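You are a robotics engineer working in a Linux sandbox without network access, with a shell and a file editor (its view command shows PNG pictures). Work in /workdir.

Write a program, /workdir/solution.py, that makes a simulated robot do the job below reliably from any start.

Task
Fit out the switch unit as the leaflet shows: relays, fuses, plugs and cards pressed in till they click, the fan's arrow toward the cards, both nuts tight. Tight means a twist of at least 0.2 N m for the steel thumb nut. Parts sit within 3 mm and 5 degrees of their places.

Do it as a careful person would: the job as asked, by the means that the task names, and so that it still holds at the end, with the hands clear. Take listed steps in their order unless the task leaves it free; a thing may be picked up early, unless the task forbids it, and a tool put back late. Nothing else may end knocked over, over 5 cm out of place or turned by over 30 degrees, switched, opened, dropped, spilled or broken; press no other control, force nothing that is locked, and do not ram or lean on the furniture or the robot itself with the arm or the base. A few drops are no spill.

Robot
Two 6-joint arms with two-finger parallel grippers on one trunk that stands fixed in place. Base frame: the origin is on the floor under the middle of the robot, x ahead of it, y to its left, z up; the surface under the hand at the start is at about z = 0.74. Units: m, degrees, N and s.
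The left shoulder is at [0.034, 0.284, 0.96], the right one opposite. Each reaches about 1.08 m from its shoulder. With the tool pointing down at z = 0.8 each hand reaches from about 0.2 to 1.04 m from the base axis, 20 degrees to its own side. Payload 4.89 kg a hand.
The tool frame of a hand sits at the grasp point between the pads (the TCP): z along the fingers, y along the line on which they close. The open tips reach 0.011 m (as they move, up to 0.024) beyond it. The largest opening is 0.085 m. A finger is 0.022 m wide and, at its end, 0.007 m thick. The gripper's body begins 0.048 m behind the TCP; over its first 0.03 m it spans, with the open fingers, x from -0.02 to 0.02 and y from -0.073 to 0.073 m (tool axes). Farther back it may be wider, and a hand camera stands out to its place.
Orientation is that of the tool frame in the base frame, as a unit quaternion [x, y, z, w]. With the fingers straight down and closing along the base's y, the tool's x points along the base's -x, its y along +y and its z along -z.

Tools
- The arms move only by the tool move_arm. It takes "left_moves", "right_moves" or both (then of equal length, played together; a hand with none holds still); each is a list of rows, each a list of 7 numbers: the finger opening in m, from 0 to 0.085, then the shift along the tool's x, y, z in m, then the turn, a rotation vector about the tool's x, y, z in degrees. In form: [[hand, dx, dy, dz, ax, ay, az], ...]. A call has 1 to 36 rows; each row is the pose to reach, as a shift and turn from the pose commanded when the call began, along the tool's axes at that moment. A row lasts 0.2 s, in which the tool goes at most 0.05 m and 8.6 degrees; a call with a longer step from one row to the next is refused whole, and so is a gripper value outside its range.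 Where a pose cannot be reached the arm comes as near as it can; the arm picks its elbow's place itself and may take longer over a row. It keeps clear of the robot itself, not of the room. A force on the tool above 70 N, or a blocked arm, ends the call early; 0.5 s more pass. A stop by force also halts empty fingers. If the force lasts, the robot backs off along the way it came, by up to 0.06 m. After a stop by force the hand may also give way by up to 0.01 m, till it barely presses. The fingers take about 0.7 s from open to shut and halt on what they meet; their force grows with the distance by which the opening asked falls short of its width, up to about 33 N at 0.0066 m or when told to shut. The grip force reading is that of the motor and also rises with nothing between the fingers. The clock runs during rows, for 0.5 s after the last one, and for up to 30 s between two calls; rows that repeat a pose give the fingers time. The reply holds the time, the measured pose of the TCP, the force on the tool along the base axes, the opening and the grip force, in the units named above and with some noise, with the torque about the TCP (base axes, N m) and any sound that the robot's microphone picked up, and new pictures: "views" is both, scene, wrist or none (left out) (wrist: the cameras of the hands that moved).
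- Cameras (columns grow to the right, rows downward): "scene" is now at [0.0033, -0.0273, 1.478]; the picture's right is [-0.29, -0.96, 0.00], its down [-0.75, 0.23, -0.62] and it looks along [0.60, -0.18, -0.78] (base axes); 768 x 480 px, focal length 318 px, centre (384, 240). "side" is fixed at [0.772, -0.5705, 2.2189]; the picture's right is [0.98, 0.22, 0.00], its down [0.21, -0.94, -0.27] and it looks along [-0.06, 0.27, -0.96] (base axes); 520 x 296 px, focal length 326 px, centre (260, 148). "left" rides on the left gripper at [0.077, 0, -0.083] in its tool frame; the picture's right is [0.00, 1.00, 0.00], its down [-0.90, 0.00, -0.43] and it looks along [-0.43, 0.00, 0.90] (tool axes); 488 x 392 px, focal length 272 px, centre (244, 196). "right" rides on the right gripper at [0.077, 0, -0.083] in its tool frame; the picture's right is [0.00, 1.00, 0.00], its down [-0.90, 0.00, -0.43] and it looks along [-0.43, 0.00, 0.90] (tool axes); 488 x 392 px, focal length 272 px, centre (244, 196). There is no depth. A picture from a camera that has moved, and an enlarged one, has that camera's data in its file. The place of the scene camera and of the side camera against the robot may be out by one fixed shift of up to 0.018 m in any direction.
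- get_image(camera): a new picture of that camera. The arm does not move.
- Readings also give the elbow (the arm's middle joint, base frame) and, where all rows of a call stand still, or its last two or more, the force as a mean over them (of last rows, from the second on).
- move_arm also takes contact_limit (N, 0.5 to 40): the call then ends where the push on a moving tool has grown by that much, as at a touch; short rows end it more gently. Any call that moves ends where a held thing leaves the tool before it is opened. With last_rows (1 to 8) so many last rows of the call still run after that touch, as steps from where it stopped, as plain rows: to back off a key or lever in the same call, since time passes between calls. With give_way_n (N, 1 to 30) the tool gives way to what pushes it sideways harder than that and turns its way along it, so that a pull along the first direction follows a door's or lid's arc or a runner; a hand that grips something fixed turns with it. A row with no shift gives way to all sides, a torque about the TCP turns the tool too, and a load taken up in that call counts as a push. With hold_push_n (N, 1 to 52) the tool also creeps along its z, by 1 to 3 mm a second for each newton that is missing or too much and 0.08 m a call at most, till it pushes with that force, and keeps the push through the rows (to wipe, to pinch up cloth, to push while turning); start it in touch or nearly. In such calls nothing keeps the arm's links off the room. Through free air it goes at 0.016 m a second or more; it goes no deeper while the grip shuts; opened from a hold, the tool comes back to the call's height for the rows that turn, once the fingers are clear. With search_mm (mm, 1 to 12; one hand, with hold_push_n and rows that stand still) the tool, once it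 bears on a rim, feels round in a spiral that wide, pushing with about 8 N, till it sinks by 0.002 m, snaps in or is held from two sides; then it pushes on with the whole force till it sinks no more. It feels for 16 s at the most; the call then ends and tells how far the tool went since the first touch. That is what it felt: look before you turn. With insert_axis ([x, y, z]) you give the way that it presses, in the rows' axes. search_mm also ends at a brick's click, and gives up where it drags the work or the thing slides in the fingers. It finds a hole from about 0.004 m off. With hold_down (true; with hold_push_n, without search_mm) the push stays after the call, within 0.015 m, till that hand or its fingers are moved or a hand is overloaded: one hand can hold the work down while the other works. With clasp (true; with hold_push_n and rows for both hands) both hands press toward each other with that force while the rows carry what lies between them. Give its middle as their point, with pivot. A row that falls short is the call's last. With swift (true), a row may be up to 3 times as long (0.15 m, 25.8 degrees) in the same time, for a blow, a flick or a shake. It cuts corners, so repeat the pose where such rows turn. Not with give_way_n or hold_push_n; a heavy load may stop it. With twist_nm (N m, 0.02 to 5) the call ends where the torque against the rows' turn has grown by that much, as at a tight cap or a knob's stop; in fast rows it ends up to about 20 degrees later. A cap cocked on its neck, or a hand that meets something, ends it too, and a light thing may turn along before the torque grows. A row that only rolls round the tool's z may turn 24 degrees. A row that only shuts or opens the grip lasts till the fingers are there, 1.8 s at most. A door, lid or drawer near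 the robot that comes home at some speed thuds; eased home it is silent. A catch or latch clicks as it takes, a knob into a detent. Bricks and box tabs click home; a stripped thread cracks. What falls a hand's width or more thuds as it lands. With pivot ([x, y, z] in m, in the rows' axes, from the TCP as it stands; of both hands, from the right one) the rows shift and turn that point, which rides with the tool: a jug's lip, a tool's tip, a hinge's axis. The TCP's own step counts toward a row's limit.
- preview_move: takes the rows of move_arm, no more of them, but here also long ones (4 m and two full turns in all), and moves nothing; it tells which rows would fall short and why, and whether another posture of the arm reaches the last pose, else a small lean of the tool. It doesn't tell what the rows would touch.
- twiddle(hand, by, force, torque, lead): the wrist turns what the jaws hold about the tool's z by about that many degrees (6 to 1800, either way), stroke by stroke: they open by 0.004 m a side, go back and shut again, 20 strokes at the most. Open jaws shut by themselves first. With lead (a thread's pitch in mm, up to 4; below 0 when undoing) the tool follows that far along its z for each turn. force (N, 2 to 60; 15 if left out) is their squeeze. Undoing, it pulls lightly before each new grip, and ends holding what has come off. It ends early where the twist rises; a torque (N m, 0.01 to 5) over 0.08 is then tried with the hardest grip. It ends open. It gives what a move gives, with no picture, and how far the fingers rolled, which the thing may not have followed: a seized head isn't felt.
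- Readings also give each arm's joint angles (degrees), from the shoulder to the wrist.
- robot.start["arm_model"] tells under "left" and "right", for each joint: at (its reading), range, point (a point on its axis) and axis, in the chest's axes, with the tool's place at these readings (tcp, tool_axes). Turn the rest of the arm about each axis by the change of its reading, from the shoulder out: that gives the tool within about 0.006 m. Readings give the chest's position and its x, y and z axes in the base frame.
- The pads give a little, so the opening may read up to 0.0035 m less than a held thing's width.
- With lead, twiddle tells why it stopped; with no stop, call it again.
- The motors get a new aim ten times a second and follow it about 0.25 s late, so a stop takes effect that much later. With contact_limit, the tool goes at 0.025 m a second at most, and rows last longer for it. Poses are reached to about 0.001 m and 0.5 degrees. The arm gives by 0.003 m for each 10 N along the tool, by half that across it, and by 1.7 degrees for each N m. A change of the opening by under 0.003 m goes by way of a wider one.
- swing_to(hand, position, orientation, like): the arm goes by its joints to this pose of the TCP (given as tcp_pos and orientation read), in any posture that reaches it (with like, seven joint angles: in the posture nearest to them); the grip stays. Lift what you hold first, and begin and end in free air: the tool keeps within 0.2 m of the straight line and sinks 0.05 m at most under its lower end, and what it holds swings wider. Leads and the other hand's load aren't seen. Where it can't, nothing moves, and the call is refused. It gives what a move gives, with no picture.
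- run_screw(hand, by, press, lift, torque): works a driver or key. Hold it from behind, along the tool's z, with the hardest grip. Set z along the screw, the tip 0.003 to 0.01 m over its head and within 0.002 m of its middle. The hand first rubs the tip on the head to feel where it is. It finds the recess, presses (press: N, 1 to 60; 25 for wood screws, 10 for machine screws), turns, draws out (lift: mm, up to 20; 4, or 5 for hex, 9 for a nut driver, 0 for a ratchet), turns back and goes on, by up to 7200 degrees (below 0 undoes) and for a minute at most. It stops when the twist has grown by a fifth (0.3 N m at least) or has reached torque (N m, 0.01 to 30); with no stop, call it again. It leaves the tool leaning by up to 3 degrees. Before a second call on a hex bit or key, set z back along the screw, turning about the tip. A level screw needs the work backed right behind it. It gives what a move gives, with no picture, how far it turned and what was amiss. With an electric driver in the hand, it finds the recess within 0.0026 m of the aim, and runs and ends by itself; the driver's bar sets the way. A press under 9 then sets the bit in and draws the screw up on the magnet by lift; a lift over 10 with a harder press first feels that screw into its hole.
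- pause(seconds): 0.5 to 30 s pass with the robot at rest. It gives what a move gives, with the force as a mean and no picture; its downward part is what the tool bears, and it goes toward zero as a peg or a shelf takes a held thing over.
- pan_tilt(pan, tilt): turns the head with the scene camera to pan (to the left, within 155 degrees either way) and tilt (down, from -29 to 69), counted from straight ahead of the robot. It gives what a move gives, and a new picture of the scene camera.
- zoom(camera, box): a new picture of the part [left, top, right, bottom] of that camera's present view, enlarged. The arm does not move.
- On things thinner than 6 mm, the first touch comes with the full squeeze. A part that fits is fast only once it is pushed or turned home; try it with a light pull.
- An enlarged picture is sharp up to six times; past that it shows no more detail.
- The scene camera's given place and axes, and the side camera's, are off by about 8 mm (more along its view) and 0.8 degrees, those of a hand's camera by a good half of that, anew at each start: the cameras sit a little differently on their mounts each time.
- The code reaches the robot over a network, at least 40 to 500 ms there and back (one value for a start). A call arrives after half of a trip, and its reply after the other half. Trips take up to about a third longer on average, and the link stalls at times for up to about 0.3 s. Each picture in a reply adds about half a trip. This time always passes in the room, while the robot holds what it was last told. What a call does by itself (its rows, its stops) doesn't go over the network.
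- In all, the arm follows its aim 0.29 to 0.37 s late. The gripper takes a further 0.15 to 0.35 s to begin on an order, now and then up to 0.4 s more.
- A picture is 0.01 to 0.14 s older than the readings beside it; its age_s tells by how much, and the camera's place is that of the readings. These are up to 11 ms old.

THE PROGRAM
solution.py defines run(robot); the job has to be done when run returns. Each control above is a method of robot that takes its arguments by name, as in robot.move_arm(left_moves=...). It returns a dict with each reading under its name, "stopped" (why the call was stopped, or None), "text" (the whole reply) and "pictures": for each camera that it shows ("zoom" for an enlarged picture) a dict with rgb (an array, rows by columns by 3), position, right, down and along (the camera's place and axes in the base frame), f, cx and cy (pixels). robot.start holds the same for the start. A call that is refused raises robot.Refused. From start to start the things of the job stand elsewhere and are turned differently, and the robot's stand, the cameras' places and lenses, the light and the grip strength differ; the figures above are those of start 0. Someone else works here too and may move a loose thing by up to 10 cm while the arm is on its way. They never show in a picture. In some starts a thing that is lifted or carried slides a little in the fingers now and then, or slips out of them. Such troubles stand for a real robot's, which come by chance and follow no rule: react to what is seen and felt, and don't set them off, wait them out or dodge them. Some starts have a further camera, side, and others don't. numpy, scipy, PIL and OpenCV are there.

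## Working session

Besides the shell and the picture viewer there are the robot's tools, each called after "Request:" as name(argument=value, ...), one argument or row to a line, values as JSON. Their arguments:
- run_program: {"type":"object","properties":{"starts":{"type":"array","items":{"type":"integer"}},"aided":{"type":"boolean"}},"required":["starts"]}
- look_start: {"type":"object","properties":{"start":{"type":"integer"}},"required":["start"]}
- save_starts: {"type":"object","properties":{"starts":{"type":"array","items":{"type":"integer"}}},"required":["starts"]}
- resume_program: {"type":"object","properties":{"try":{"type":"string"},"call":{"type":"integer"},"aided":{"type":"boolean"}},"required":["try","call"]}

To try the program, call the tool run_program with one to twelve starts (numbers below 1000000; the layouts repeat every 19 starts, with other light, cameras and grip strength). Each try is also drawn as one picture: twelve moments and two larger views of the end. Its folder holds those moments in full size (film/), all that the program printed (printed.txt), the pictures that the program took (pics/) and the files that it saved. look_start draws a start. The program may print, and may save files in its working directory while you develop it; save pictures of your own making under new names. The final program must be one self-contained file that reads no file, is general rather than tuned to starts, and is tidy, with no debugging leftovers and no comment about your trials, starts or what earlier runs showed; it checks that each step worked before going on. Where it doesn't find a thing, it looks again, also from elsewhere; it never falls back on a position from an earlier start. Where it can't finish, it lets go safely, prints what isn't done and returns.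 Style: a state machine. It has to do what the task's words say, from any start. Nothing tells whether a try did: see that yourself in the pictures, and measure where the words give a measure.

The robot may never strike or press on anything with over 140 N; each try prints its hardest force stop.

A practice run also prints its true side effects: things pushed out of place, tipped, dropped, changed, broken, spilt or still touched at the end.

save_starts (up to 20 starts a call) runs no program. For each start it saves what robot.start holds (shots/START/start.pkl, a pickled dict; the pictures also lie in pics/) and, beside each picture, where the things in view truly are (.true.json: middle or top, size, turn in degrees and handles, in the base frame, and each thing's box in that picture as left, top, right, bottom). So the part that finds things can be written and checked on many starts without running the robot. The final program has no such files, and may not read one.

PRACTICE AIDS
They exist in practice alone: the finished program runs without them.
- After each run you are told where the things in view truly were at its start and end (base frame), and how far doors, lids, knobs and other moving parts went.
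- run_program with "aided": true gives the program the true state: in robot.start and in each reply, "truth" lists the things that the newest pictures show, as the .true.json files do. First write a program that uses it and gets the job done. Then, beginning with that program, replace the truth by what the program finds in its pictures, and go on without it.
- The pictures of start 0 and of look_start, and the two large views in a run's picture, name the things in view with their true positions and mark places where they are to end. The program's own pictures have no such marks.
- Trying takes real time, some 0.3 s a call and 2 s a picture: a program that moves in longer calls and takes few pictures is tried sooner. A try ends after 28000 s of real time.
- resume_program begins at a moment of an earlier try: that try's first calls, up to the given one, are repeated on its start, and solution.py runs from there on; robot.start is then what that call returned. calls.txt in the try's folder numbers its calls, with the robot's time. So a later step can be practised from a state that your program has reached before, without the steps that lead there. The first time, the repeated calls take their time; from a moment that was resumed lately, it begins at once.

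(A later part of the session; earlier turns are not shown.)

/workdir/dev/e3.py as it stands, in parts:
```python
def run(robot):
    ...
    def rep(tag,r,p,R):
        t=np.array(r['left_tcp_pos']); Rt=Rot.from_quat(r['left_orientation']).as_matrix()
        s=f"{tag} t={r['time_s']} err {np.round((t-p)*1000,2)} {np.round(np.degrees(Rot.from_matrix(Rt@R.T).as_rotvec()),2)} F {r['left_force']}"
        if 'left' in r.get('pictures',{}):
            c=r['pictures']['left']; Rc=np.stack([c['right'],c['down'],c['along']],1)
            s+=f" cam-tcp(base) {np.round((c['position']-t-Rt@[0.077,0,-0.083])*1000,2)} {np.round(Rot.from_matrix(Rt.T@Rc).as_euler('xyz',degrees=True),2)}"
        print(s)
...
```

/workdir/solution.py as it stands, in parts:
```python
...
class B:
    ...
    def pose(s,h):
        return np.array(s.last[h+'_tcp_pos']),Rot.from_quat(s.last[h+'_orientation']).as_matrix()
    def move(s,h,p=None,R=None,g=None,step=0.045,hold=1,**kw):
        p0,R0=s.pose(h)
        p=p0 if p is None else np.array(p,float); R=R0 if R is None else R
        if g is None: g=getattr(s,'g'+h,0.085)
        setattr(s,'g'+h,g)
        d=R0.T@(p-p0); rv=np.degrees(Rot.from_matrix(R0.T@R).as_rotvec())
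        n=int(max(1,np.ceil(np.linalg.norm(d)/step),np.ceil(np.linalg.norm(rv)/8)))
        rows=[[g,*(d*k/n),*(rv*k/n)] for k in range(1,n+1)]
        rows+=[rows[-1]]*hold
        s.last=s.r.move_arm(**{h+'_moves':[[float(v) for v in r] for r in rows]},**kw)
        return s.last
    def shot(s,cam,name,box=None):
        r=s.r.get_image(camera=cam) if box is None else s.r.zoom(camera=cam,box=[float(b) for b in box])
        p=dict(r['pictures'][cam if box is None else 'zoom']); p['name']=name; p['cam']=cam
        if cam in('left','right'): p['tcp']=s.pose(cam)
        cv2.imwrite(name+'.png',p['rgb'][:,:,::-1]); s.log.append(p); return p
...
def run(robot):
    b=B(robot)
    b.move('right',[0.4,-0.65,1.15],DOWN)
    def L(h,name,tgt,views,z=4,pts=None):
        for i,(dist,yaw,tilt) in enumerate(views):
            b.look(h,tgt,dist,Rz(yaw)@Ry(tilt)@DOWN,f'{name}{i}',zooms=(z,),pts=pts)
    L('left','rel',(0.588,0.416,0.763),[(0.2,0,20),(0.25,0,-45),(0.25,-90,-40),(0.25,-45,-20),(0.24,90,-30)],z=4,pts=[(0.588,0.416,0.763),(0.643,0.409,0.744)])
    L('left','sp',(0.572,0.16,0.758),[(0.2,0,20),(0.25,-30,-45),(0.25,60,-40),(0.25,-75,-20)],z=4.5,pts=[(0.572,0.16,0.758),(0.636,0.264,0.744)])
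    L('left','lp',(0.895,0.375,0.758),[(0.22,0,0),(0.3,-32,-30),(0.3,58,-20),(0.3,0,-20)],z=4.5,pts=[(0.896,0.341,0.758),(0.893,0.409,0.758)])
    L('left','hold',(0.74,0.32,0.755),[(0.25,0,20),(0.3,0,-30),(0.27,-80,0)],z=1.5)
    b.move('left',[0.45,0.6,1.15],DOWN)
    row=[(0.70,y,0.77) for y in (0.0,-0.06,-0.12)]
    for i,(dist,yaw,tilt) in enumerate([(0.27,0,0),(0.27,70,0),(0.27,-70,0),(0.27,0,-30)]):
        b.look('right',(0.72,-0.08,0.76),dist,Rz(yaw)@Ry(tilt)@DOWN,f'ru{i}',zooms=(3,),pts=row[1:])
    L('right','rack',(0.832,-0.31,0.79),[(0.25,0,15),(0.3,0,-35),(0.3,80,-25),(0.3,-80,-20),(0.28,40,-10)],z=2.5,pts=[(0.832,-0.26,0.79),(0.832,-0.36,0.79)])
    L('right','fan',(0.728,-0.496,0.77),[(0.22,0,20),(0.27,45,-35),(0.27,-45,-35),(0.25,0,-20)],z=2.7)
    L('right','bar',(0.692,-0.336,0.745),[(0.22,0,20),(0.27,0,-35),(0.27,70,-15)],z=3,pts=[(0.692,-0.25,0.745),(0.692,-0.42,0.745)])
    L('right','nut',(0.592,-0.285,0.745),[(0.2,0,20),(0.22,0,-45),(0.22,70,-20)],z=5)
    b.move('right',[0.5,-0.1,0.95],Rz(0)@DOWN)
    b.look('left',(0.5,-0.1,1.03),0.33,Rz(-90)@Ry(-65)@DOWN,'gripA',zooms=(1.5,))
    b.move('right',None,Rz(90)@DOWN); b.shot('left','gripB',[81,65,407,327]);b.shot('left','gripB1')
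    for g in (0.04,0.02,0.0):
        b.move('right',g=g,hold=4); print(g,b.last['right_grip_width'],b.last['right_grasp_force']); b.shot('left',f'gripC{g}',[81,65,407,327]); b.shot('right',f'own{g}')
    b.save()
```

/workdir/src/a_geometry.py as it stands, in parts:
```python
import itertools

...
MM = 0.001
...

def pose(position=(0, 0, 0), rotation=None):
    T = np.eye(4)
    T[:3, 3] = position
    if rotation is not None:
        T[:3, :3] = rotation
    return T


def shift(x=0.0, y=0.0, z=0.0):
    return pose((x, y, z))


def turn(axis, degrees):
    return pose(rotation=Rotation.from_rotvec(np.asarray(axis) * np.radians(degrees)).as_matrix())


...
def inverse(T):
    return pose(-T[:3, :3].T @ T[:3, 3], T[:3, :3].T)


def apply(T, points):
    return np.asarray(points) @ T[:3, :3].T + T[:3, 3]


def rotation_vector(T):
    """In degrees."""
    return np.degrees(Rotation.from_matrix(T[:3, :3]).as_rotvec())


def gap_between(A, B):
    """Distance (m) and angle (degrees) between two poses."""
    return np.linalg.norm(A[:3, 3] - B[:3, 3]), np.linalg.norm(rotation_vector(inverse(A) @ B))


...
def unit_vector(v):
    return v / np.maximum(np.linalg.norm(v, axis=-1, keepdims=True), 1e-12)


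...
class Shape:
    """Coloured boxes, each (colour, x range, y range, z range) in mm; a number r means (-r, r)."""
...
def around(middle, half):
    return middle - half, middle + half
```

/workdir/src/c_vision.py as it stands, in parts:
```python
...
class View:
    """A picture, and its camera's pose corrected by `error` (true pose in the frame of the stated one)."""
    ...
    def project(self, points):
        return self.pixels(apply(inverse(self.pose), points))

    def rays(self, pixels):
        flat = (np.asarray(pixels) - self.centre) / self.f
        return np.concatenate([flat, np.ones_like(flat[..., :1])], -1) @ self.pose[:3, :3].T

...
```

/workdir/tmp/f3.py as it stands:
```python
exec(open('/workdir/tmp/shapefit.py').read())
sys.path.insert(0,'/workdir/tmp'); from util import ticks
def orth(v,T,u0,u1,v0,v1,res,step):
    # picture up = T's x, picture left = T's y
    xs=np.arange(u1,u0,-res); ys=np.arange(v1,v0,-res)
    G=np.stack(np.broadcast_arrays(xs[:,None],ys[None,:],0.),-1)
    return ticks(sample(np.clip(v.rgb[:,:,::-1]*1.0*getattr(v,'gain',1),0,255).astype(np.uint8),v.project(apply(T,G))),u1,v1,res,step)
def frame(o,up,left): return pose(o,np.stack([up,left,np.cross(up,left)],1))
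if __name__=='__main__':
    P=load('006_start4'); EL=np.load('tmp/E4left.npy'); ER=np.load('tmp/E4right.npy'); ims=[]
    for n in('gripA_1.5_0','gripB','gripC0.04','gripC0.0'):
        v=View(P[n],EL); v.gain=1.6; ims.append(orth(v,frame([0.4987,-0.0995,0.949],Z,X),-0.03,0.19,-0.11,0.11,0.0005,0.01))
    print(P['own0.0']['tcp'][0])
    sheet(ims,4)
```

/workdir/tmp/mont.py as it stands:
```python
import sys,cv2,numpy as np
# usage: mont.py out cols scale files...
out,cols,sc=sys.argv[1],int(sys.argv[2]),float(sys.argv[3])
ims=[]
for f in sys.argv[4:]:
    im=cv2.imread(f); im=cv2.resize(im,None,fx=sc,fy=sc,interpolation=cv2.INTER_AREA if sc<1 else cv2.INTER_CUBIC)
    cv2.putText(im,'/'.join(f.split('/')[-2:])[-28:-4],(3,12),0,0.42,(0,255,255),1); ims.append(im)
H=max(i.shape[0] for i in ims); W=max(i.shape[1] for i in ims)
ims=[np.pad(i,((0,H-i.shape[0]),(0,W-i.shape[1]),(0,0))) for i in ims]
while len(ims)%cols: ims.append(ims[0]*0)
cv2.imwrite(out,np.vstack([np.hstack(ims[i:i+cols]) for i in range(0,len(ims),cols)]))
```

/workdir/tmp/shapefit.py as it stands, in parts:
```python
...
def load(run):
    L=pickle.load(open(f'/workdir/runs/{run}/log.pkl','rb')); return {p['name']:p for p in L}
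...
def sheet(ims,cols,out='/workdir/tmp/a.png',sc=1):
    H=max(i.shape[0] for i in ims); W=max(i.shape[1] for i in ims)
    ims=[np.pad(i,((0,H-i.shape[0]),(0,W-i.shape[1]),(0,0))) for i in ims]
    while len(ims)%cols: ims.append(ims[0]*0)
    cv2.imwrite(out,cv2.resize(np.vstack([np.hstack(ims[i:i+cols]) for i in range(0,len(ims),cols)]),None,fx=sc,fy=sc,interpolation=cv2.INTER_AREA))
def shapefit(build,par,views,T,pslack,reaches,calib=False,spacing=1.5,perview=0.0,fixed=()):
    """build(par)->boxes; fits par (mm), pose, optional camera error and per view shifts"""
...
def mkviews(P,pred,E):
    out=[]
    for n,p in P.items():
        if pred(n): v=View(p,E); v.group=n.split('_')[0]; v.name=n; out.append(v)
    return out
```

View /workdir/tmp/a.png

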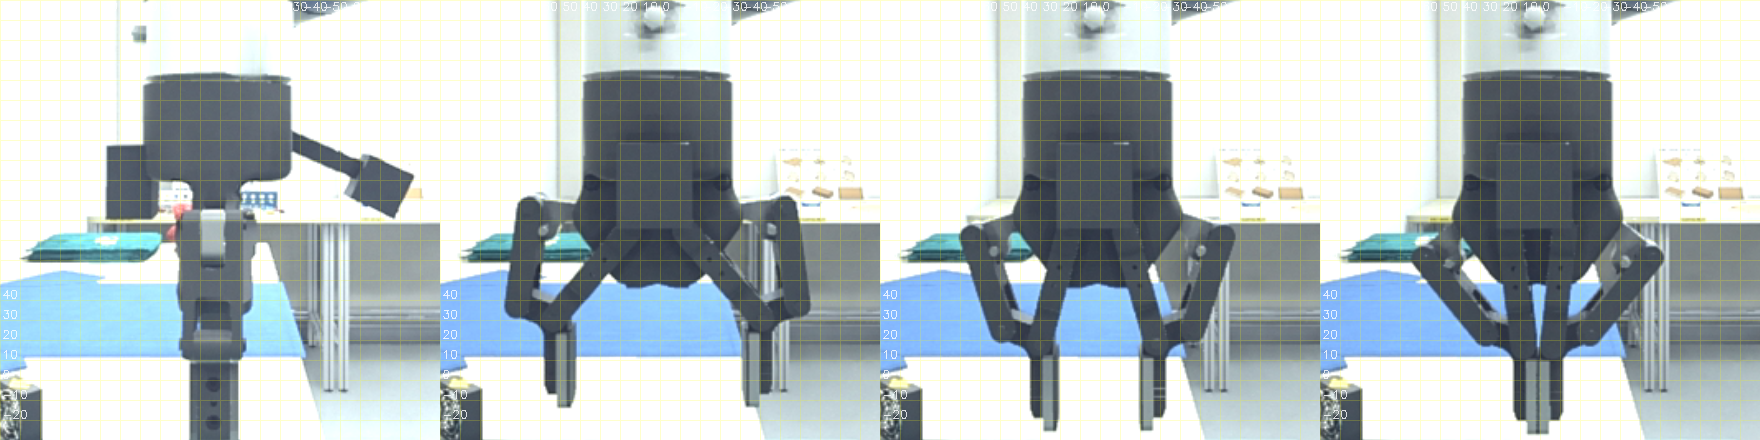

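```bash
cd /workdir; cat > tmp/f4.py <<'EOF'
__name__='x'; exec(open('/workdir/tmp/f3.py').read())
P=load('006_start4'); P4=load('004_start4'); EL=np.load('tmp/E4left.npy'); ER=np.load('tmp/E4right.npy'); ims=[]
par,T,poses=pickle.load(open('tmp/unitfit.pkl','rb'))
def V4(n): v=View(P4[n],EL); v.pose=poses.get(n,v.pose); return v
ims.append(orth(V4('u12_1'),frame([0.8245,-0.015,0.7703],Z,Y),0.04,0.11,-0.035,0.035,0.00016,0.005))
ims.append(orth(V4('u11_1'),frame([0.8245,0.161,0.7703],Z,Y),0.04,0.11,-0.035,0.035,0.00016,0.005))
ims.append(orth(View(P['nut1_5_0'],ER),frame([0.5985,-0.286,0.7388],Z,Y),-0.01,0.03,-0.02,0.02,0.00009,0.005))
ims.append(orth(View(P['nut0_5_0'],ER),frame([0.5985,-0.286,0.7388+0.016],X,Y),-0.02,0.02,-0.02,0.02,0.00009,0.005))
ims.append(orth(View(P['hold0_1.5_0'],EL),frame([0.7536,0.3349,0.756],X,Y),-0.095,0.095,-0.095,0.095,0.00043,0.02))
ims.append(orth(View(P['bar0_3_0'],ER),frame([0.6919,-0.3359,0.7491],X,Y),-0.02,0.02,0.065,0.105,0.00009,0.005))
ims.append(orth(View(P['rack0_1'],ER),frame([0.7536,0,0.74],X,Y),-0.1,0.3,-0.45,-0.05,0.0009,0.05))
ims.append(orth(V4('u5_1'),frame([0.7536,0.105,0.74],Z,X),-0.05,0.35,0.0,0.4,0.0009,0.05))
sheet(ims,4)
for n in P4:
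    if n.endswith('_1') and '3.5' not in n: print(n,V4(n).project(np.array([[0.8245,-0.015,0.865],[0.8245,0.161,0.865]])).round().tolist())
EOF
python3 tmp/f4.py
```

```text
u0_1 [[197.0, 258.0], [360.0, 258.0]]
u1_1 [[106.0, 323.0], [319.0, 323.0]]
u2_1 [[322.0, 324.0], [532.0, 323.0]]
u3_1 [[215.0, 307.0], [304.0, 412.0]]
u4_1 [[132.0, 21.0], [167.0, 266.0]]
u5_1 [[269.0, 334.0], [372.0, 164.0]]
u6_1 [[373.0, 162.0], [601.0, -218.0]]
u7_1 [[255.0, 247.0], [489.0, 75.0]]
u8_1 [[256.0, 246.0], [491.0, 74.0]]
u9_1 [[11.0, 415.0], [373.0, 415.0]]
u10_1 [[311.0, 419.0], [664.0, 420.0]]
u11_1 [[145.0, 295.0], [303.0, 295.0]]
u12_1 [[302.0, 295.0], [460.0, 295.0]]
```

View /workdir/tmp/a.png

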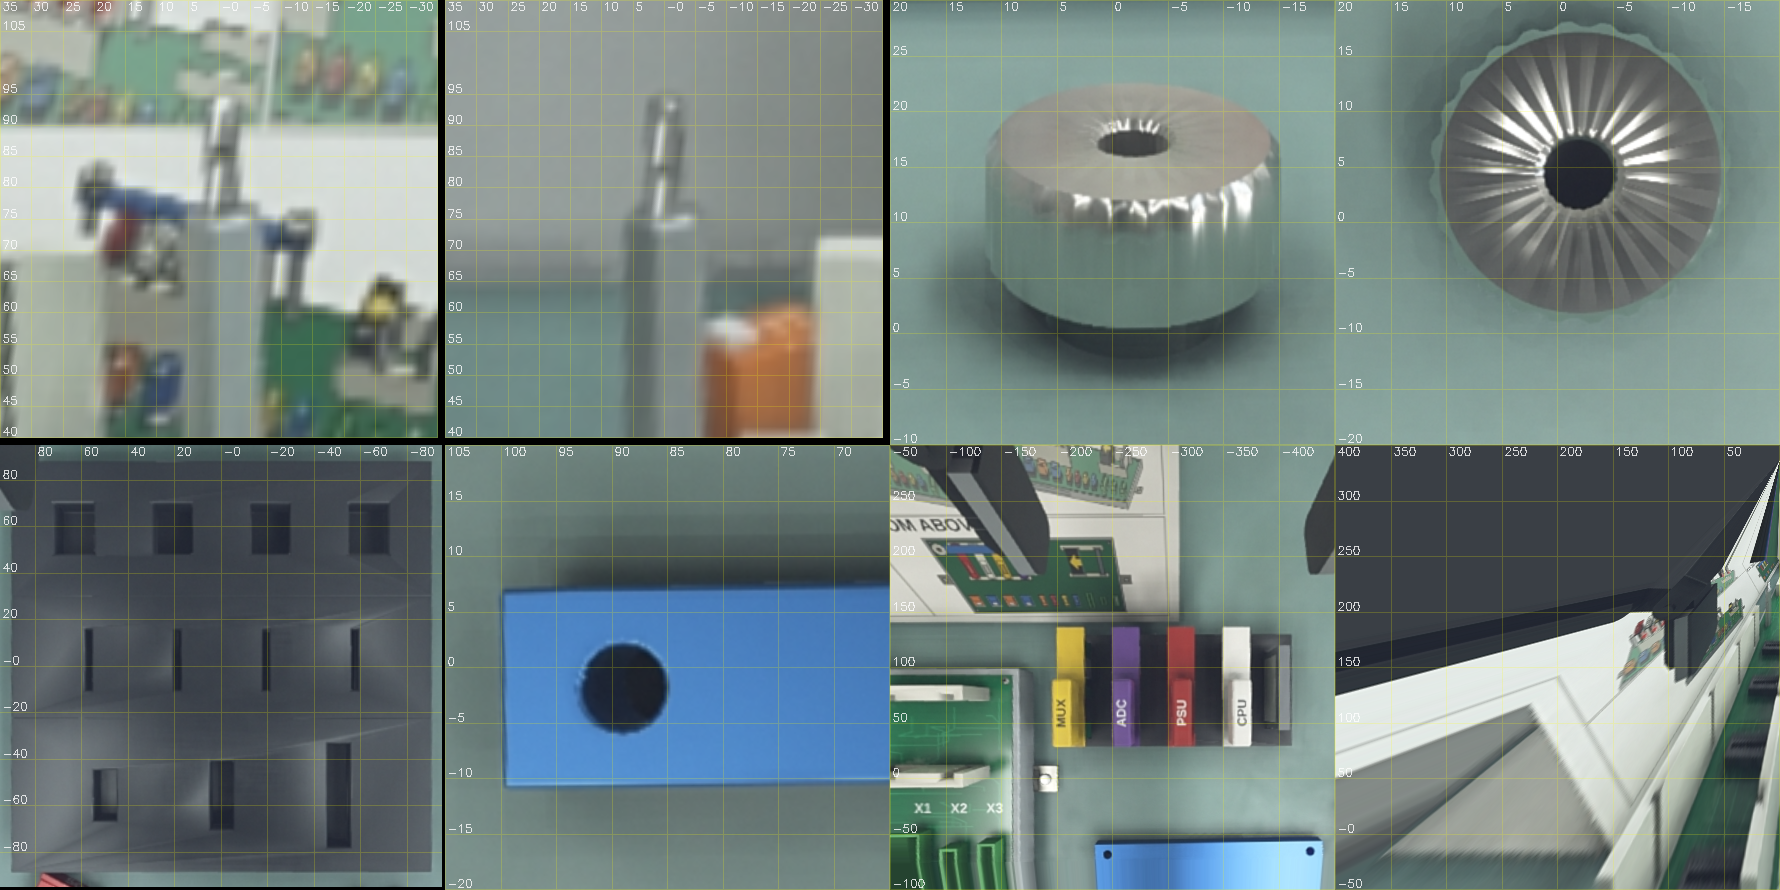

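```bash
cd /workdir; cat > tmp/f5.py <<'EOF'
__name__='x'; exec(open('/workdir/tmp/f3.py').read())
P4=load('004_start4'); EL=np.load('tmp/E4left.npy')
par,T,poses=pickle.load(open('tmp/unitfit.pkl','rb'))
sift=cv2.SIFT_create(); bf=cv2.BFMatcher(); pts=[]
Vs=[View(P4[f'u{i}_1'],EL) for i in (0,1,2,3,6,7,11,12)]
for v in Vs: v.k,v.d=sift.detectAndCompute(cv2.resize(cv2.cvtColor(v.rgb,cv2.COLOR_RGB2GRAY),None,fx=2,fy=2),None)
for a,b in itertools.combinations(Vs,2):
    for x,y in bf.knnMatch(a.d,b.d,k=2):
        if x.distance<0.75*y.distance:
            r1=a.rays(np.array(a.k[x.queryIdx].pt)/2-0.375); r2=b.rays(np.array(b.k[x.trainIdx].pt)/2-0.375)
            t,*_=np.linalg.lstsq(np.c_[r1,-r2],b.pose[:3,3]-a.pose[:3,3],rcond=None); p1=a.pose[:3,3]+t[0]*r1; p2=b.pose[:3,3]+t[1]*r2
            if np.linalg.norm(p1-p2)<0.001 and 0.88<p1[0]<1.2 and abs(p1[1]+0.1)<0.22 and 0.74<p1[2]<1.1: pts.append(p1)
pts=np.array(pts); A=np.c_[np.ones(len(pts)),pts[:,1],pts[:,2]-0.74]; w=np.ones(len(pts))
for s in (0.03,0.01,0.005,0.002,0.002): c=np.linalg.lstsq(A*w[:,None],pts[:,0]*w,rcond=None)[0]; w=1/(1+((A@c-pts[:,0])/s)**2)
print(len(pts),c,np.degrees(np.arctan(c[2])),(w>0.5).mean())
up=unit_vector(np.array([c[2],0,1])); ims=[]
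st=pickle.load(open('shots/4/start.pkl','rb'))
for v in (Vs[-1],View(st['pictures']['scene'])): ims.append(orth(v,frame([c[0],0,0.74],up,Y),-0.05,0.4,-0.4,0.2,0.001,0.05))
sheet(ims,2)
V=mkviews(P4,lambda n:'3.5' in n,EL)
for v in V: v.pose=poses[v.name]
def b(p):
    g=type('P',(),p); return [bb for x in (g.x0,g.x1) for bb in (('metal',around(x,g.r),around(g.y,g.r),(76,g.h)),('metal',around(x,g.R),around(g.y,g.R),(10,75)))]
shapefit(b,dict(x0=-161.5,x1=15.5,y=71,r=2.4,R=5,h=93),V,T,[.001]*6,[0.003,0.002,0.0015,0.001])
EOF
python3 tmp/f5.py
```

```text
1307 [ 0.88871773 -0.00106453  0.58001917] 30.114554835063576 0.8684009181331293
q 0.45 T [ 7.536e-01 -2.000e-04  7.703e-01] [ 2.000e-02 -0.000e+00 -8.998e+01] E [-0. -0. -0.] [ 0. -0. -0.]
x0=-161.23 x1=15.23 y=72.18 r=1.76 R=5.12 h=92.96
```

View /workdir/tmp/a.png

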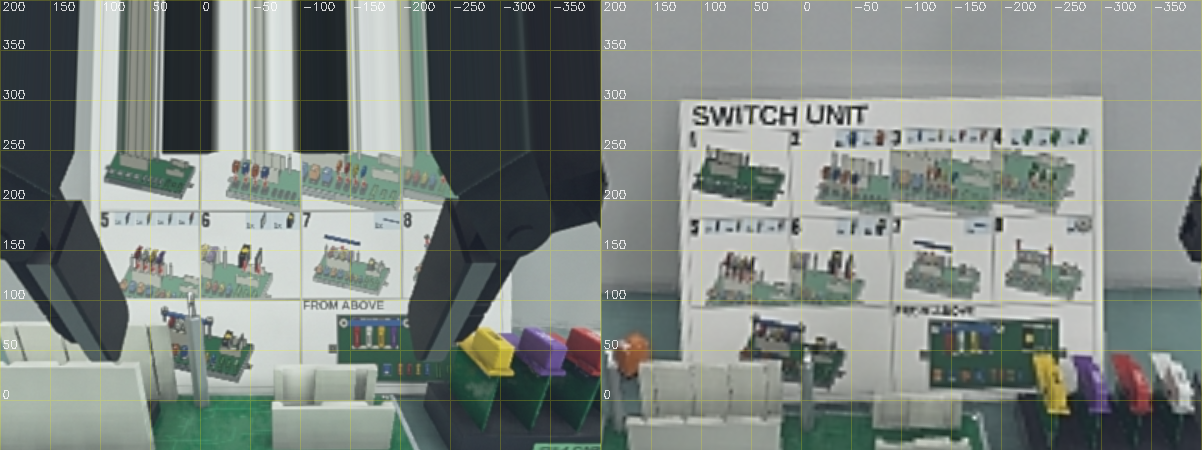

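```bash
cd /workdir; cat > src/b_models.py <<'EOF'

# ---------------------------------------------------------------- the unit, its surroundings and its parts
# Unit frame: the middle of the board's top face, x to the right, y to the rear. Part frames: the middle
# of the foot, with the unit's axes once the part is fitted. "dull" marks boxes with no edges to rely on.

BOARD_HEIGHT = 30.2 * MM
FRONT_ROW = -58.1
RELAY_X = (-155.1, -117.1, -79.1, -41.0)
FUSE_X = (-3.9, 21.1, 46.1, 71.1)
PLUG_X = (103.3, 132.3, 161.3)
PLUG_HALF_LENGTH = (22.75, 11.35, 15.1)
CARD_X = (-124.0, -90.0, -56.0, -22.0)
REAR_ROW = 43.1
FAN_X, FILTER_X = 95.3, 145.3
POST_X, POST_Y, POST_TOP, STUD_TOP = (-161.0, 15.0), 72.1, 75.0, 94.0


def unit_boxes():
    boxes = [("metal", 179.9, 94.9, (-30.2, -2.3)), ("board", 175, 90, (-2.3, 0)),
             ("dull", 198, 11, (-30.2, -27)), ("dull", 193, 5, (-27, -24))]
    boxes += [("black", around(x, 12), around(FRONT_ROW, 15.45), (0, 13.6)) for x in RELAY_X]
    boxes += [("black", around(x, 6.45), around(FRONT_ROW, 16.95), (0, 15.6)) for x in FUSE_X]
    boxes += [("dull", around(x, 5), (12, 61), (0, 10.8)) for x in CARD_X]
    for x, half in zip(PLUG_X, PLUG_HALF_LENGTH):
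        half += 1.3
        for s in (-1, 1):
            boxes += [("green", (x + s * 6.75, x + s * 4.4), around(FRONT_ROW, half), (0, 12.3)),
                      ("green", around(x, 4.4), (FRONT_ROW + s * half, FRONT_ROW + s * (half - 2.35)), (0, 12.3))]
    for s in (-1, 1):
        boxes += [("white", (-138, -8), (REAR_ROW + s * 34.25, REAR_ROW + s * 43.1), (0, 66.8)),
                  ("white", (75.3, 157.4), (REAR_ROW + s * 30.8, REAR_ROW + s * 36), (0, 33.5))]
        boxes += [("white", span, (REAR_ROW + s * 26.1, REAR_ROW + s * 30.8), (0, 33.5))
                  for span in ((75.3, 82.3), (108.4, 140.7), (149.9, 157.4))]
    for x in POST_X:
        boxes += [("dull", around(x, 6), around(POST_Y, 6), (0, POST_TOP)),
                  ("dull", around(x, 3), around(POST_Y, 3), (POST_TOP, STUD_TOP))]
    return boxes


UNIT = Shape(unit_boxes(), spacing=3)
KIT_TRAY = Shape([("black", 90.1, 88.1, (0, 16.2))], spacing=4)
RACK = Shape([("black", 92.2, 46.1, (0, 26))], spacing=3)
LEAFLET = Shape([("white", 210, (0, 3), (0, 299))], spacing=6)


def relay_shape(colour):
    return Shape([("dull", 7.5, 9.6, (0, 9)), ("black", 10.7, 13.95, (9, 13.2)),
                  (colour, 10.65, 13.85, (13.2, 43.6)), ("white", 5.5, (-12.4, -5.5), (43.6, 46.7))])


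def fuse_shape(colour):
    return Shape([("metal", 0.5, around(s * 8.1, 4), (0, 12.3)) for s in (-1, 1)]
                 + [(colour, 3.5, 14, (12.3, 30.1)), (colour, 4.35, 14.4, (30.1, 32.9))], spacing=1.2)


def plug_shape(half, wire):
    return Shape([("green", 3.9, half - 1.4, (0, 9)), ("green", 6.9, half, (9, 27.3)),
                  (wire, 1.3, half - 4, (34, 36.7))]
                 + [(wire, 1.3, around(s * (half - 3.8), 1.3), (27.3, 34)) for s in (-1, 1)])


def card_shape(colour):
    return Shape([("board", 0.8, 38.1, (0, 70.9)), (colour, 9.1, 40, (70.9, 73.8)),
                  (colour, 5.8, (-38, 3.8), (73.8, 90.8))], spacing=2)


FAN = Shape([("black", 12.45, 29.9, (0, 59.9)), ("yellow", (0, 11), 7, (59.9, 60)),
             ("yellow", (-4, 0), 13, (59.9, 60)), ("yellow", (-9, -4), 6, (59.9, 60))], spacing=2.5)
FILTER = Shape([("grey", 4, 30, (0, 60))], spacing=2)
BAR = Shape([("blue", 99.2, 8.9, (0, 10))], spacing=2)
NUT = Shape([("dull", 13, 5, (0, 17)), ("dull", 5, 13, (0, 17)), ("dull", 10, 10, (0, 17))])

EOF
cat > src/d_arm.py <<'EOF'

# ---------------------------------------------------------------- the arms

CAMERA_PLACE = np.array([0.077, 0, -0.083])
CAMERA_MOUNT = pose(CAMERA_PLACE) @ turn(Y, -25.5) @ turn(Z, 90)
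DOWN = turn(Y, 180)
WIDE = 0.085


def tip_reach(opening):
    """How far the fingertips stand beyond the TCP."""
    link = 0.05715
    return 0.024 - link + np.sqrt(link ** 2 - (opening / 2 - 0.0062) ** 2)


def gripper_boxes(opening):
    half, tip = opening / 2 / MM, tip_reach(opening) / MM
    boxes = [("black", 20, 30, (-62, -45)), ("black", 20, 45, (-100, -62)), ("black", 38, 38, (-200, -100)),
             ("black", (-56, -30), 19, (-118, -79)), ("black", (63, 99), 16, (-113, -80)),
             ("black", (38, 63), 8, (-125, -100))]
    for s in (-1, 1):
        boxes += [("black", 11, (s * half, s * (half + 7)), (tip - 7, tip)),
                  ("black", 11, (s * half, s * (half + 13.5)), (tip - 38, tip - 7)),
                  ("black", 15, (s * half, s * (half + 20)), (tip - 44, tip - 38)),
                  ("black", 19, (s * min(half, 20), s * (half + 31)), (tip - 62, tip - 44)),
                  ("black", 19, (s * 20, s * (63 + 0.3 * half)), (tip - 108, tip - 62))]
    return boxes


@functools.lru_cache(maxsize=None)
def _gripper(opening_mm):
    return Shape(gripper_boxes(opening_mm * MM), spacing=4)


def gripper(opening):
    return _gripper(int(round(opening / MM)))


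class Arm:
    """One arm: its readings, its kinematics and its moves. Poses are those of the tool, in the base frame."""

    def __init__(self, rig, name):
        self.rig, self.name = rig, name
        self.side = 1 if name == "left" else -1
        self.opening = WIDE
        self.camera_error, self.gains = np.eye(4), 1.0
        model = rig.robot.start["arm_model"][name]
        points = np.array(model["point"]) + rig.reading["chest position"]
        across = np.array(model["axis"][1])

        def span(i, j):
            step = points[j] - points[i]
            return np.linalg.norm(step - across * (step @ across))

        self.base = points[0]
        self.upper_arm, self.forearm, self.wrist = span(1, 3), span(3, 4), span(4, 6)
        self.offset = (points[6] - points[0]) @ across
        tool = np.array(model["tcp"]) + rig.reading["chest position"]
        self.hand = (tool - points[5]) @ np.array(model["tool_axes"][2])

    # -- readings

    def read(self, key):
        return self.rig.reading[f"{self.name}_{key}"]

    @property
    def pose(self):
        return pose(self.read("tcp_pos"), Rotation.from_quat(self.read("orientation")).as_matrix())

    @property
    def width(self):
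        return self.read("grip_width")

    @property
    def force(self):
        return np.array(self.rig.reading.get(f"{self.name}_mean force", self.read("force")))

    # -- kinematics

    def frame(self, position, direction):
        """The wrist's middle, the arm plane's normal and the last joint but one's axis."""
        middle = position - direction * self.hand
        out = middle - self.base
        angle = np.arctan2(out[1], out[0]) - np.arcsin(np.clip(self.offset / np.hypot(*out[:2]), -1, 1))
        normal = np.array([-np.sin(angle), np.cos(angle), 0])
        return middle, normal, unit_vector(np.cross(direction, normal))

    def roll(self, T):
        axis = self.frame(T[:3, 3], T[:3, 2])[2]
        return np.degrees(np.arctan2(-T[:3, 1] @ axis, -T[:3, 0] @ axis))

    def with_roll(self, position, direction, roll):
        axis = self.frame(position, direction)[2]
        return pose(position, np.stack([-axis, np.cross(axis, direction), direction], 1)) @ turn(Z, -roll)

    def reserve(self, T):
        """How much farther (m) the arm could stretch at this pose; below zero it can't take the pose."""
        middle, normal, axis = self.frame(T[:3, 3], T[:3, 2])
        stretch = np.linalg.norm(middle - axis * self.wrist - normal * self.offset - self.base)
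        if abs(self.roll(T)) > 170 or abs(T[:3, 2] @ normal) > 0.91 or stretch < 0.23:
            return -1.0
        return self.upper_arm + self.forearm - 0.008 - stretch

    def wrist_points(self, T):
        """Points along the wrist's links, which are 0.06 m in radius at most."""
        middle, normal, axis = self.frame(T[:3, 3], T[:3, 2])
        corner = middle - axis * self.wrist
        return np.array([middle, middle - T[:3, 2] * 0.02, corner, corner - normal * self.offset / 2,
                         corner - normal * self.offset])

    def between(self, A, B, speed=1.0):
        """Poses from A to B, one per row, on a way that keeps the last joint off its stops."""
        roll_a, roll_b = self.roll(A), self.roll(B)
        swing = np.degrees(np.arccos(np.clip(A[:3, 2] @ B[:3, 2], -1, 1)))
        count = max(1, int(np.ceil(max(gap_between(A, B)[0] / 0.045, swing / 8) / speed)))
        while True:
            way = [self.with_roll(A[:3, 3] + s * (B[:3, 3] - A[:3, 3]),
                                  unit_vector(A[:3, 2] + s * (B[:3, 2] - A[:3, 2])), roll_a + s * (roll_b - roll_a))
                   for s in np.arange(1, count + 1) / count]
            widest = max(gap_between(P, Q)[1] for P, Q in zip([A] + way, way))
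            if widest <= 8.3:
                return way
            count = max(count + 1, int(count * widest / 8.3))

    # -- moves

    def play(self, way, opening=None, **options):
        """Go through the poses, one per row, counted from the present pose."""
        if opening is not None:
            self.opening = float(np.clip(opening, 0, WIDE))
        origin = self.pose
        for first in range(0, len(way), 36):
            steps = [inverse(origin) @ T for T in way[first:first + 36]]
            rows = [[self.opening, *map(float, T[:3, 3]), *map(float, rotation_vector(T))] for T in steps]
            reply = self.rig.call("move_arm", **{self.name + "_moves": rows}, **options)
            origin = way[min(first + 35, len(way) - 1)]
            if reply["stopped"]:
                break
        return reply

    def move(self, *targets, opening=None, speed=1.0, rest=1, **options):
        way, here = [], self.pose
        for target in targets:
            way += self.between(here, target, speed)
            here = target
        return self.play(way + [here] * rest, opening, **options)

    def settle(self, target, within=0.4 * MM, tries=3):
        """Take out what is left between the measured pose and the target."""
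        for _ in range(tries):
            distance, angle = gap_between(self.pose, target)
            if distance < within and angle < 0.35:
                return
            self.move(target)

    def set_fingers(self, opening):
        return self.play([self.pose] * 2, opening)

    # -- pictures

    def view(self, picture):
        """The picture as a view whose camera stands where the tool's reading puts it."""
        axes = np.stack([picture["right"], picture["down"], picture["along"]], 1)
        place = self.pose[:3, 3] + axes @ CAMERA_MOUNT[:3, :3].T @ CAMERA_PLACE
        view = View({**picture, "position": place}, self.camera_error, self.gains)
        view.tool = view.stated @ inverse(CAMERA_MOUNT)
        view.hidden_by = [(gripper(self.width), view.tool)]
        return view

    def picture(self, point=None, field=None):
        """The hand camera's whole view, or `field` metres of it around a point."""
        if point is None:
            return self.view(self.rig.call("get_image", camera=self.name)["pictures"][self.name])
        lens = self.rig.robot.start["pictures"][self.name]
        size = np.array(lens["rgb"].shape[1::-1])
        local = apply(inverse(self.pose @ CAMERA_MOUNT @ self.camera_error), point)
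        depth = max(local[2], 0.03)
        half = size / 2 * np.clip(field * lens["f"] / depth / size[1], 1 / 6, 1)
        middle = np.clip([lens["cx"], lens["cy"]] + lens["f"] * local[:2] / depth, half, size - half)
        box = [float(v) for v in (*(middle - half), *(middle + half))]
        return self.view(self.rig.call("zoom", camera=self.name, box=box)["pictures"]["zoom"])


class Rig:
    """The robot, with its latest readings."""

    def __init__(self, robot):
        self.robot, self.reading = robot, robot.start
        self.left, self.right = self.arms = Arm(self, "left"), Arm(self, "right")

    def call(self, control, **arguments):
        reply = getattr(self.robot, control)(**arguments)
        if "left_tcp_pos" in reply:
            self.reading = reply
        return reply

EOF
sed -i 's/^import itertools/import functools\nimport itertools/' src/a_geometry.py
cat > dev/rec.py <<'EOF'

import pickle as _pk, time as _tm
class Rec:
    """development only: records all calls"""
    def __init__(s,robot):
        s._r=robot; s.start=robot.start; s.Refused=robot.Refused; s.log=[('start',{},robot.start)]; s.n=0
    def __getattr__(s,name):
        def f(**k):
            s.n+=1
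            r=getattr(s._r,name)(**k); s.log.append((name,k,r)); return r
        return f
    def save(s):
        out=[]
        for n,k,r in s.log:
            r=dict(r); r['pictures']={c:{**p,'rgb':cv2.imencode('.png',np.asarray(p['rgb']))[1]} for c,p in r.get('pictures',{}).items()}
            out.append((n,k,r))
        _pk.dump(out,open('rec.pkl','wb'))
def rep(tag,a,r=None,U=None):
    r=r or a.rig.reading; T=a.pose if U is None else inverse(U)@a.pose
    extra={k:v for k,v in r.items() if not k.startswith(('left_','right_','chest','head','left j','right j')) and k not in('text','pictures','time_s','truth') and v is not None}
    print(f"[{a.rig.robot.n}] {tag}: p {np.round(T[:3,3]*1000,1)} F {np.round(a.force,1)} w {a.width*1000:.1f} g {a.read('grasp_force')}",extra or '')
def snap(a,name,point=None,field=None):
    v=a.picture(point,field); cv2.imwrite(name+'.png',v.rgb[:,:,::-1]); return v
def scene_snap(rig,name,point,half=64):
    p=rig.robot.start['pictures']['scene']; v=View(p); u=v.project(np.array(point))
    r=rig.call('zoom',camera='scene',box=[float(u[0]-half),float(u[1]-half*0.625),float(u[0]+half),float(u[1]+half*0.625)])
    cv2.imwrite(name+'.png',r['pictures']['zoom']['rgb'][:,:,::-1])
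def run(robot):
    r=Rec(robot)
    try: main(r)
    finally: r.save()
EOF
cat > dev/e5.py <<'EOF'
def main(robot):
    rig=Rig(robot); a=rig.left
    print(a.base,a.upper_arm,a.forearm,a.wrist,a.offset,a.hand,a.roll(a.pose),rig.right.roll(rig.right.pose),a.read('joint angles'),rig.right.read('joint angles'))
    rig.right.move(shift(0.4,-0.65,1.1)@DOWN)
    U=shift(0.7549,-0.0007,0.7703)@turn(Z,-90)
    TOP=turn(Y,180)   # closing along part y
    def pick(T,G,w,extra=0.012):
        P=T@G
        a.move(shift(z=0.12)@a.pose if a.pose[2,3]<0.9 else a.pose,shift(z=0.12)@P,shift(z=0.05)@P,opening=w+extra); a.settle(shift(z=0.05)@P); a.move(P,speed=0.5); a.settle(P); rep('at',a)
        a.set_fingers(0); rep('shut',a); a.move(shift(z=0.12)@P); rep('lifted',a)
    # relay
    T=shift(0.588,0.416,0.74)@turn(Z,178.75); G=shift(z=0.024+tip_reach(0.028))@TOP
    pick(T,G,0.028); snap(a,'relay_hand',apply(a.pose,[0,0,0.022]),0.07)
    S=U@shift(RELAY_X[1]*MM,FRONT_ROW*MM,0.0046); P=S@G
    a.move(shift(z=0.09)@P,shift(z=0.014)@P); a.settle(shift(z=0.014)@P); rep('over',a,U=U); print('goal',(inverse(U)@P)[:3,3]*1000)
    snap(a,'relay_over',S[:3,3]+[0,0,0.02],0.08)
    for k in range(3):
        r=a.move(shift(z=-0.02)@a.pose,contact_limit=[4,10,20][k],speed=0.3); rep('touch',a,r,U)
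        r=a.play([a.pose]*3); rep(' still',a,r,U)
    r=a.play([a.pose]*10,hold_push_n=45); rep('push',a,r,U); print(r['text'][-600:])
    r=a.play([a.pose]*3); rep(' still',a,r,U)
    snap(a,'relay_in',S[:3,3]+[0,0,0.02],0.08)
    r=a.move(shift(z=0.02)@a.pose,contact_limit=5,speed=0.3); rep('pull',a,r,U)
    r=a.play([a.pose]*3); rep(' still',a,r,U)
    a.set_fingers(0.04); rep('open',a,U=U); a.move(shift(z=0.1)@a.pose)
    # second relay, 2 mm off, with search
    T=shift(0.637,0.094,0.74)@turn(Z,60); G=shift(z=0.024+tip_reach(0.028))@TOP
    pick(T,G,0.028)
    S=U@shift(RELAY_X[3]*MM,FRONT_ROW*MM,0.0046); P=shift(0.002,0.0015)@S@G
    a.move(shift(z=0.09)@P,shift(z=0.012)@P); a.settle(shift(z=0.012)@P); rep('over',a,U=U); print('goal',(inverse(U)@S@G)[:3,3]*1000)
    r=a.play([a.pose]*5,hold_push_n=40,search_mm=4); rep('search',a,r,U); print(r['time_s'])
    r=a.play([a.pose]*3); rep(' still',a,r,U)
    a.set_fingers(0.04); rep('open',a,U=U); a.move(shift(z=0.1)@a.pose)
    # plug
    T=shift(0.572,0.16,0.74)@turn(Z,-119.4); G=shift(z=0.014+tip_reach(0.023))@TOP
    pick(T,G,0.023); snap(a,'plug_hand',apply(a.pose,[0,0,0.022]),0.07)
    S=U@shift(PLUG_X[1]*MM,FRONT_ROW*MM,0.0033); P=S@G
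    a.move(shift(z=0.09)@P,shift(z=0.012)@P); a.settle(shift(z=0.012)@P); rep('over',a,U=U); print('goal',(inverse(U)@P)[:3,3]*1000)
    r=a.play([a.pose]*5,hold_push_n=40,search_mm=4); rep('search',a,r,U); print(r['time_s'])
    r=a.play([a.pose]*3); rep(' still',a,r,U)
    a.set_fingers(0.04); rep('open',a,U=U); a.move(shift(z=0.1)@a.pose); snap(a,'after')
    a.move(shift(0.55,0.5,1.05)@DOWN); scene_snap(rig,'scene',U[:3,3])
EOF
cat src/[a-d]_*.py dev/rec.py dev/e5.py > solution.py
```

```text
(no output)
```

Request:
run_program(
  starts=[4],
  aided=true,
)

```text
start 4: the program ran to its end; ended at 133 s after 70 calls; force stops 0; side effects: none; picture: runs/007_start4/film.png
truly, at the start (base frame, m): black fan cassette middle [0.728, -0.496, 0.77], turned -135.0 degrees; grey air filter middle [0.832, -0.385, 0.774], turned -90.0 degrees; blue retaining bar middle [0.692, -0.336, 0.745], turned -89.0 degrees; orange relay middle [0.867, 0.207, 0.763], turned -5.0 degrees; blue relay middle [0.637, 0.094, 0.763], turned 60.0 degrees; orange relay middle [0.941, 0.163, 0.763], turned -139.0 degrees; blue relay middle [0.588, 0.416, 0.763], turned 179.0 degrees; orange blade fuse middle [0.553, 0.038, 0.744], turned 24.0 degrees; red blade fuse middle [0.643, 0.409, 0.744], turned 152.0 degrees; yellow blade fuse middle [0.796, 0.202, 0.744], turned -88.0 degrees; blue blade fuse middle [0.636, 0.264, 0.744], turned 2.0 degrees; long link plug middle [0.896, 0.341, 0.758], turned -32.0 degrees; short link plug middle [0.572, 0.16, 0.758], turned -119.0 degrees; medium link plug middle [0.893, 0.409, 0.758], turned 30.0 degrees; red plug-in card middle [0.832, -0.312, 0.789], turned -90.0 degrees; white plug-in card middle [0.832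, -0.349, 0.789], turned -90.0 degrees
truly, at the end (base frame, m): black fan cassette middle [0.728, -0.496, 0.77], turned -135.0 degrees; grey air filter middle [0.832, -0.385, 0.774], turned -90.0 degrees; blue retaining bar middle [0.692, -0.336, 0.745], turned -89.0 degrees; orange relay middle [0.867, 0.207, 0.763], turned -5.0 degrees; blue relay middle [0.697, 0.041, 0.799], turned -90.0 degrees; orange relay middle [0.941, 0.163, 0.763], turned -139.0 degrees; blue relay middle [0.697, 0.116, 0.799], turned -90.0 degrees; orange blade fuse middle [0.553, 0.038, 0.744], turned 24.0 degrees; red blade fuse middle [0.643, 0.409, 0.744], turned 152.0 degrees; yellow blade fuse middle [0.796, 0.202, 0.744], turned -88.0 degrees; blue blade fuse middle [0.636, 0.264, 0.744], turned 2.0 degrees; long link plug middle [0.896, 0.341, 0.758], turned -32.0 degrees; short link plug middle [0.697, -0.132, 0.793], turned -90.0 degrees; medium link plug middle [0.893, 0.409, 0.758], turned 30.0 degrees; red plug-in card middle [0.832, -0.312, 0.789], turned -90.0 degrees; white plug-in card middle [0.832, -0.349, 0.789], turned -90.0 degrees
.96]
chest axes: [[1.0, 0.0, 0.001], [0.0, 1.0, 0.0001], [-0.001, -0.0001, 1.0]]
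head pan, tilt: [-5.3, 46.1]
[26]  still: p [-114.5  -58.    41.9] F [-10.6   1.9  33.7] w 28.0 g 35.2 
[28] pull: p [-114.5  -57.9   41.9] F [-5.   2.3 -0.2] w 28.0 g 36.2 {'stopped': "stopped in row 2 (left hand): the force on the tool changed by as much as was asked; the commanded pose now lies on the row's line, as far along as the tool got", 'stopped in row 2 (left hand)': "the force on the tool changed by as much as was asked; the commanded pose now lies on the row's line, as far along as the tool got"}
[29]  still: p [-114.5  -57.9   41.9] F [-4.4  2.3 -0.1] w 28.0 g 35.0 
[30] open: p [-114.5  -58.    42. ] F [-0.2  0.1 -0.3] w 39.7 g 0.0 
[39] at: p [637.7  93.  789.8] F [-1.3 -9.8 18.8] w 41.6 g 4.7 
[40] shut: p [639.7  92.7 791.9] F [  2.2 -10.7  21. ] w 27.8 g 36.2 
[41] lifted: p [635.5  97.2 895.8] F [-0.2 -0.5 -0.7] w 27.8 g 36.1 
[45] over: p [-42.4 -55.4  65.7] F [ 0.4 -2.   9.2] w 27.8 g 36.3 
goal [-41.         -58.1         52.06521439]
[46] search: p [-41.  -58.1  40.7] F [-0.2 -0.7 20.4] w 27.8 g 35.8 {'stopped': 'stopped in row 5 (left hand): it sank and bears again, or is held from two sides; the commanded pose is now the measured one', 'the left tool went since the first touch': [-0.0025, -0.0014, -0.025], 'heard': 'snap', 'stopped in row 5 (left hand)': 'it sank and bears again, or is held from two sides; the commanded pose is now the measured one'}
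87.4
[47]  still: p [-41.  -58.1  40.7] F [-2.9 -0.3  1.2] w 27.8 g 35.6 
[48] open: p [-41.4 -56.8  39.9] F [-0.9  0.   0.6] w 40.9 g 0.0 
[56] at: p [572.6 159.8 776.9] F [-0.1  0.4  0.3] w 34.5 g 0.1 
[57] shut: p [572.6 159.8 776.9] F [ 0.1  0.  -0. ] w 22.9 g 36.2 
[58] lifted: p [577.2 161.3 895.6] F [ 0.   0.8 -0.1] w 22.9 g 35.6 
[63] over: p [132.8 -58.4  53.6] F [ 0.6 -0.6 -0.2] w 22.9 g 35.9 
goal [132.3        -58.1         41.05371253]
[64] search: p [130.8 -57.6  39.6] F [-0.4  1.2  8. ] w 22.9 g 35.7 {'stopped': 'stopped in row 5 (left hand): it sank and bears again, or is held from two sides; the commanded pose is now the measured one', 'the left tool went since the first touch': [0.0004, 0.0012, -0.0063], 'heard': 'snap', 'stopped in row 5 (left hand)': 'it sank and bears again, or is held from two sides; the commanded pose is now the measured one'}
123.9
[65]  still: p [130.7 -57.6  39.7] F [ 0.6 -0.6  0.1] w 22.9 g 35.9 
[66] open: p [130.8 -57.   39.1] F [-0.2 -0.1 -0.1] w 39.5 g 0.0
```

```bash
cd /workdir/runs/007_start4; grep -E "^\[|goal|^[0-9]" printed.txt | head -22 | cut -c1-250; sed -n 10,50p calls.txt | tr '\n' ';' | cut -c1-1500; python3 ../../tmp/mont.py ../../tmp/a.png 3 1 relay_hand.png relay_over.png relay_in.png plug_hand.png after.png scene.png
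```

```text
[0.06   0.42   0.9599] 0.42497889426467816 0.391921444908625 0.14148439079827071 -0.13397153999999997 0.24201182999999998 11.77384493971515 4.164455316976444 [11.8, 10.2, 0.0, 82.8, 93.1, 90.0, 11.8] [-4.2, 7.7, 0.0, 93.5, 101.2, 90.0, -4.2]
[9] at: p [588.6 415.1 787.8] F [ 0.2 -1.1 -0.3] w 40.4 g 0.1 
[10] shut: p [588.6 415.2 788.1] F [0.  0.1 0.4] w 28.0 g 36.0 
[11] lifted: p [590.  417.5 907.4] F [ 0.4  0.2 -0.4] w 28.0 g 35.8 
[17] over: p [-116.3  -57.3   67. ] F [ 0.2 -0.7 -0.6] w 28.0 g 36.1 
goal [-117.1         -58.1          52.06521439]
[19] touch: p [-116.8  -57.7   62.8] F [-0.5  3.1 -1.4] w 28.0 g 36.3 {'stopped': "stopped in row 2 (left hand): the force on the tool changed by as much as was asked; the commanded pose now lies on the row's line, as far along as the tool got", 'sto
[20]  still: p [-116.1  -57.5   63.9] F [-1.3  2.4 -0.4] w 28.0 g 35.2 
[21] touch: p [-116.6  -57.5   63.3] F [-0.1  1.3  0.1] w 28.0 g 35.8 {'stopped': "stopped in row 2 (left hand): the force on the tool changed by as much as was asked; the commanded pose now lies on the row's line, as far along as the tool got", 'sto
[22]  still: p [-116.5  -57.6   63.5] F [-2.5  3.4  0.4] w 28.0 g 35.4 
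[23] touch: p [-116.8  -57.9   56.6] F [  2.5   2.  -10.6] w 28.0 g 35.9 {'stopped': "stopped in row 2 (left hand): the force on the tool changed by as much as was asked; the commanded pose now lies on the row's line, as far along as the tool got", '
[24]  still: p [-116.9  -57.8   57.5] F [  1.6   4.1 -10.2] w 28.0 g 36.0 
[25] push: p [-114.5  -58.    41.9] F [-7.7  5.9 25.2] w 28.0 g 35.8 
[26]  still: p [-114.5  -58.    41.9] F [-10.6   1.9  33.7] w 28.0 g 35.2 
[28] pull: p [-114.5  -57.9   41.9] F [-5.   2.3 -0.2] w 28.0 g 36.2 {'stopped': "stopped in row 2 (left hand): the force on the tool changed by as much as was asked; the commanded pose now lies on the row's line, as far along as the tool got", 'stop
[29]  still: p [-114.5  -57.9   41.9] F [-4.4  2.3 -0.1] w 28.0 g 35.0 
[30] open: p [-114.5  -58.    42. ] F [-0.2  0.1 -0.3] w 39.7 g 0.0 
[39] at: p [637.7  93.  789.8] F [-1.3 -9.8 18.8] w 41.6 g 4.7 
[40] shut: p [639.7  92.7 791.9] F [  2.2 -10.7  21. ] w 27.8 g 36.2 
[41] lifted: p [635.5  97.2 895.8] F [-0.2 -0.5 -0.7] w 27.8 g 36.1 
[45] over: p [-42.4 -55.4  65.7] F [ 0.4 -2.   9.2] w 27.8 g 36.3 
goal [-41.         -58.1         52.06521439]
10 19.6 s move_arm;11 21.2 s move_arm;12 21.2 s zoom;13 29.2 s move_arm;14 30.2 s move_arm;15 31.4 s move_arm;16 32.5 s move_arm;17 33.7 s move_arm;18 33.8 s zoom;19 35.0 s move_arm;20 36.4 s move_arm;21 37.6 s move_arm;22 38.9 s move_arm;23 40.3 s move_arm;24 41.7 s move_arm;25 44.5 s move_arm;26 45.8 s move_arm;27 45.9 s zoom;28 47.3 s move_arm;29 48.7 s move_arm;30 51.1 s move_arm;31 52.7 s move_arm;32 58.0 s move_arm;33 59.2 s move_arm;34 60.4 s move_arm;35 61.5 s move_arm;36 63.1 s move_arm;37 64.2 s move_arm;38 65.7 s move_arm;39 66.8 s move_arm;40 68.5 s move_arm;41 70.3 s move_arm;42 75.5 s move_arm;43 76.6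 s move_arm;44 77.8 s move_arm;45 79.0 s move_arm;46 87.4 s move_arm;47 88.8 s move_arm;48 90.3 s move_arm;49 91.9 s move_arm;50 94.5 s move_arm;
```

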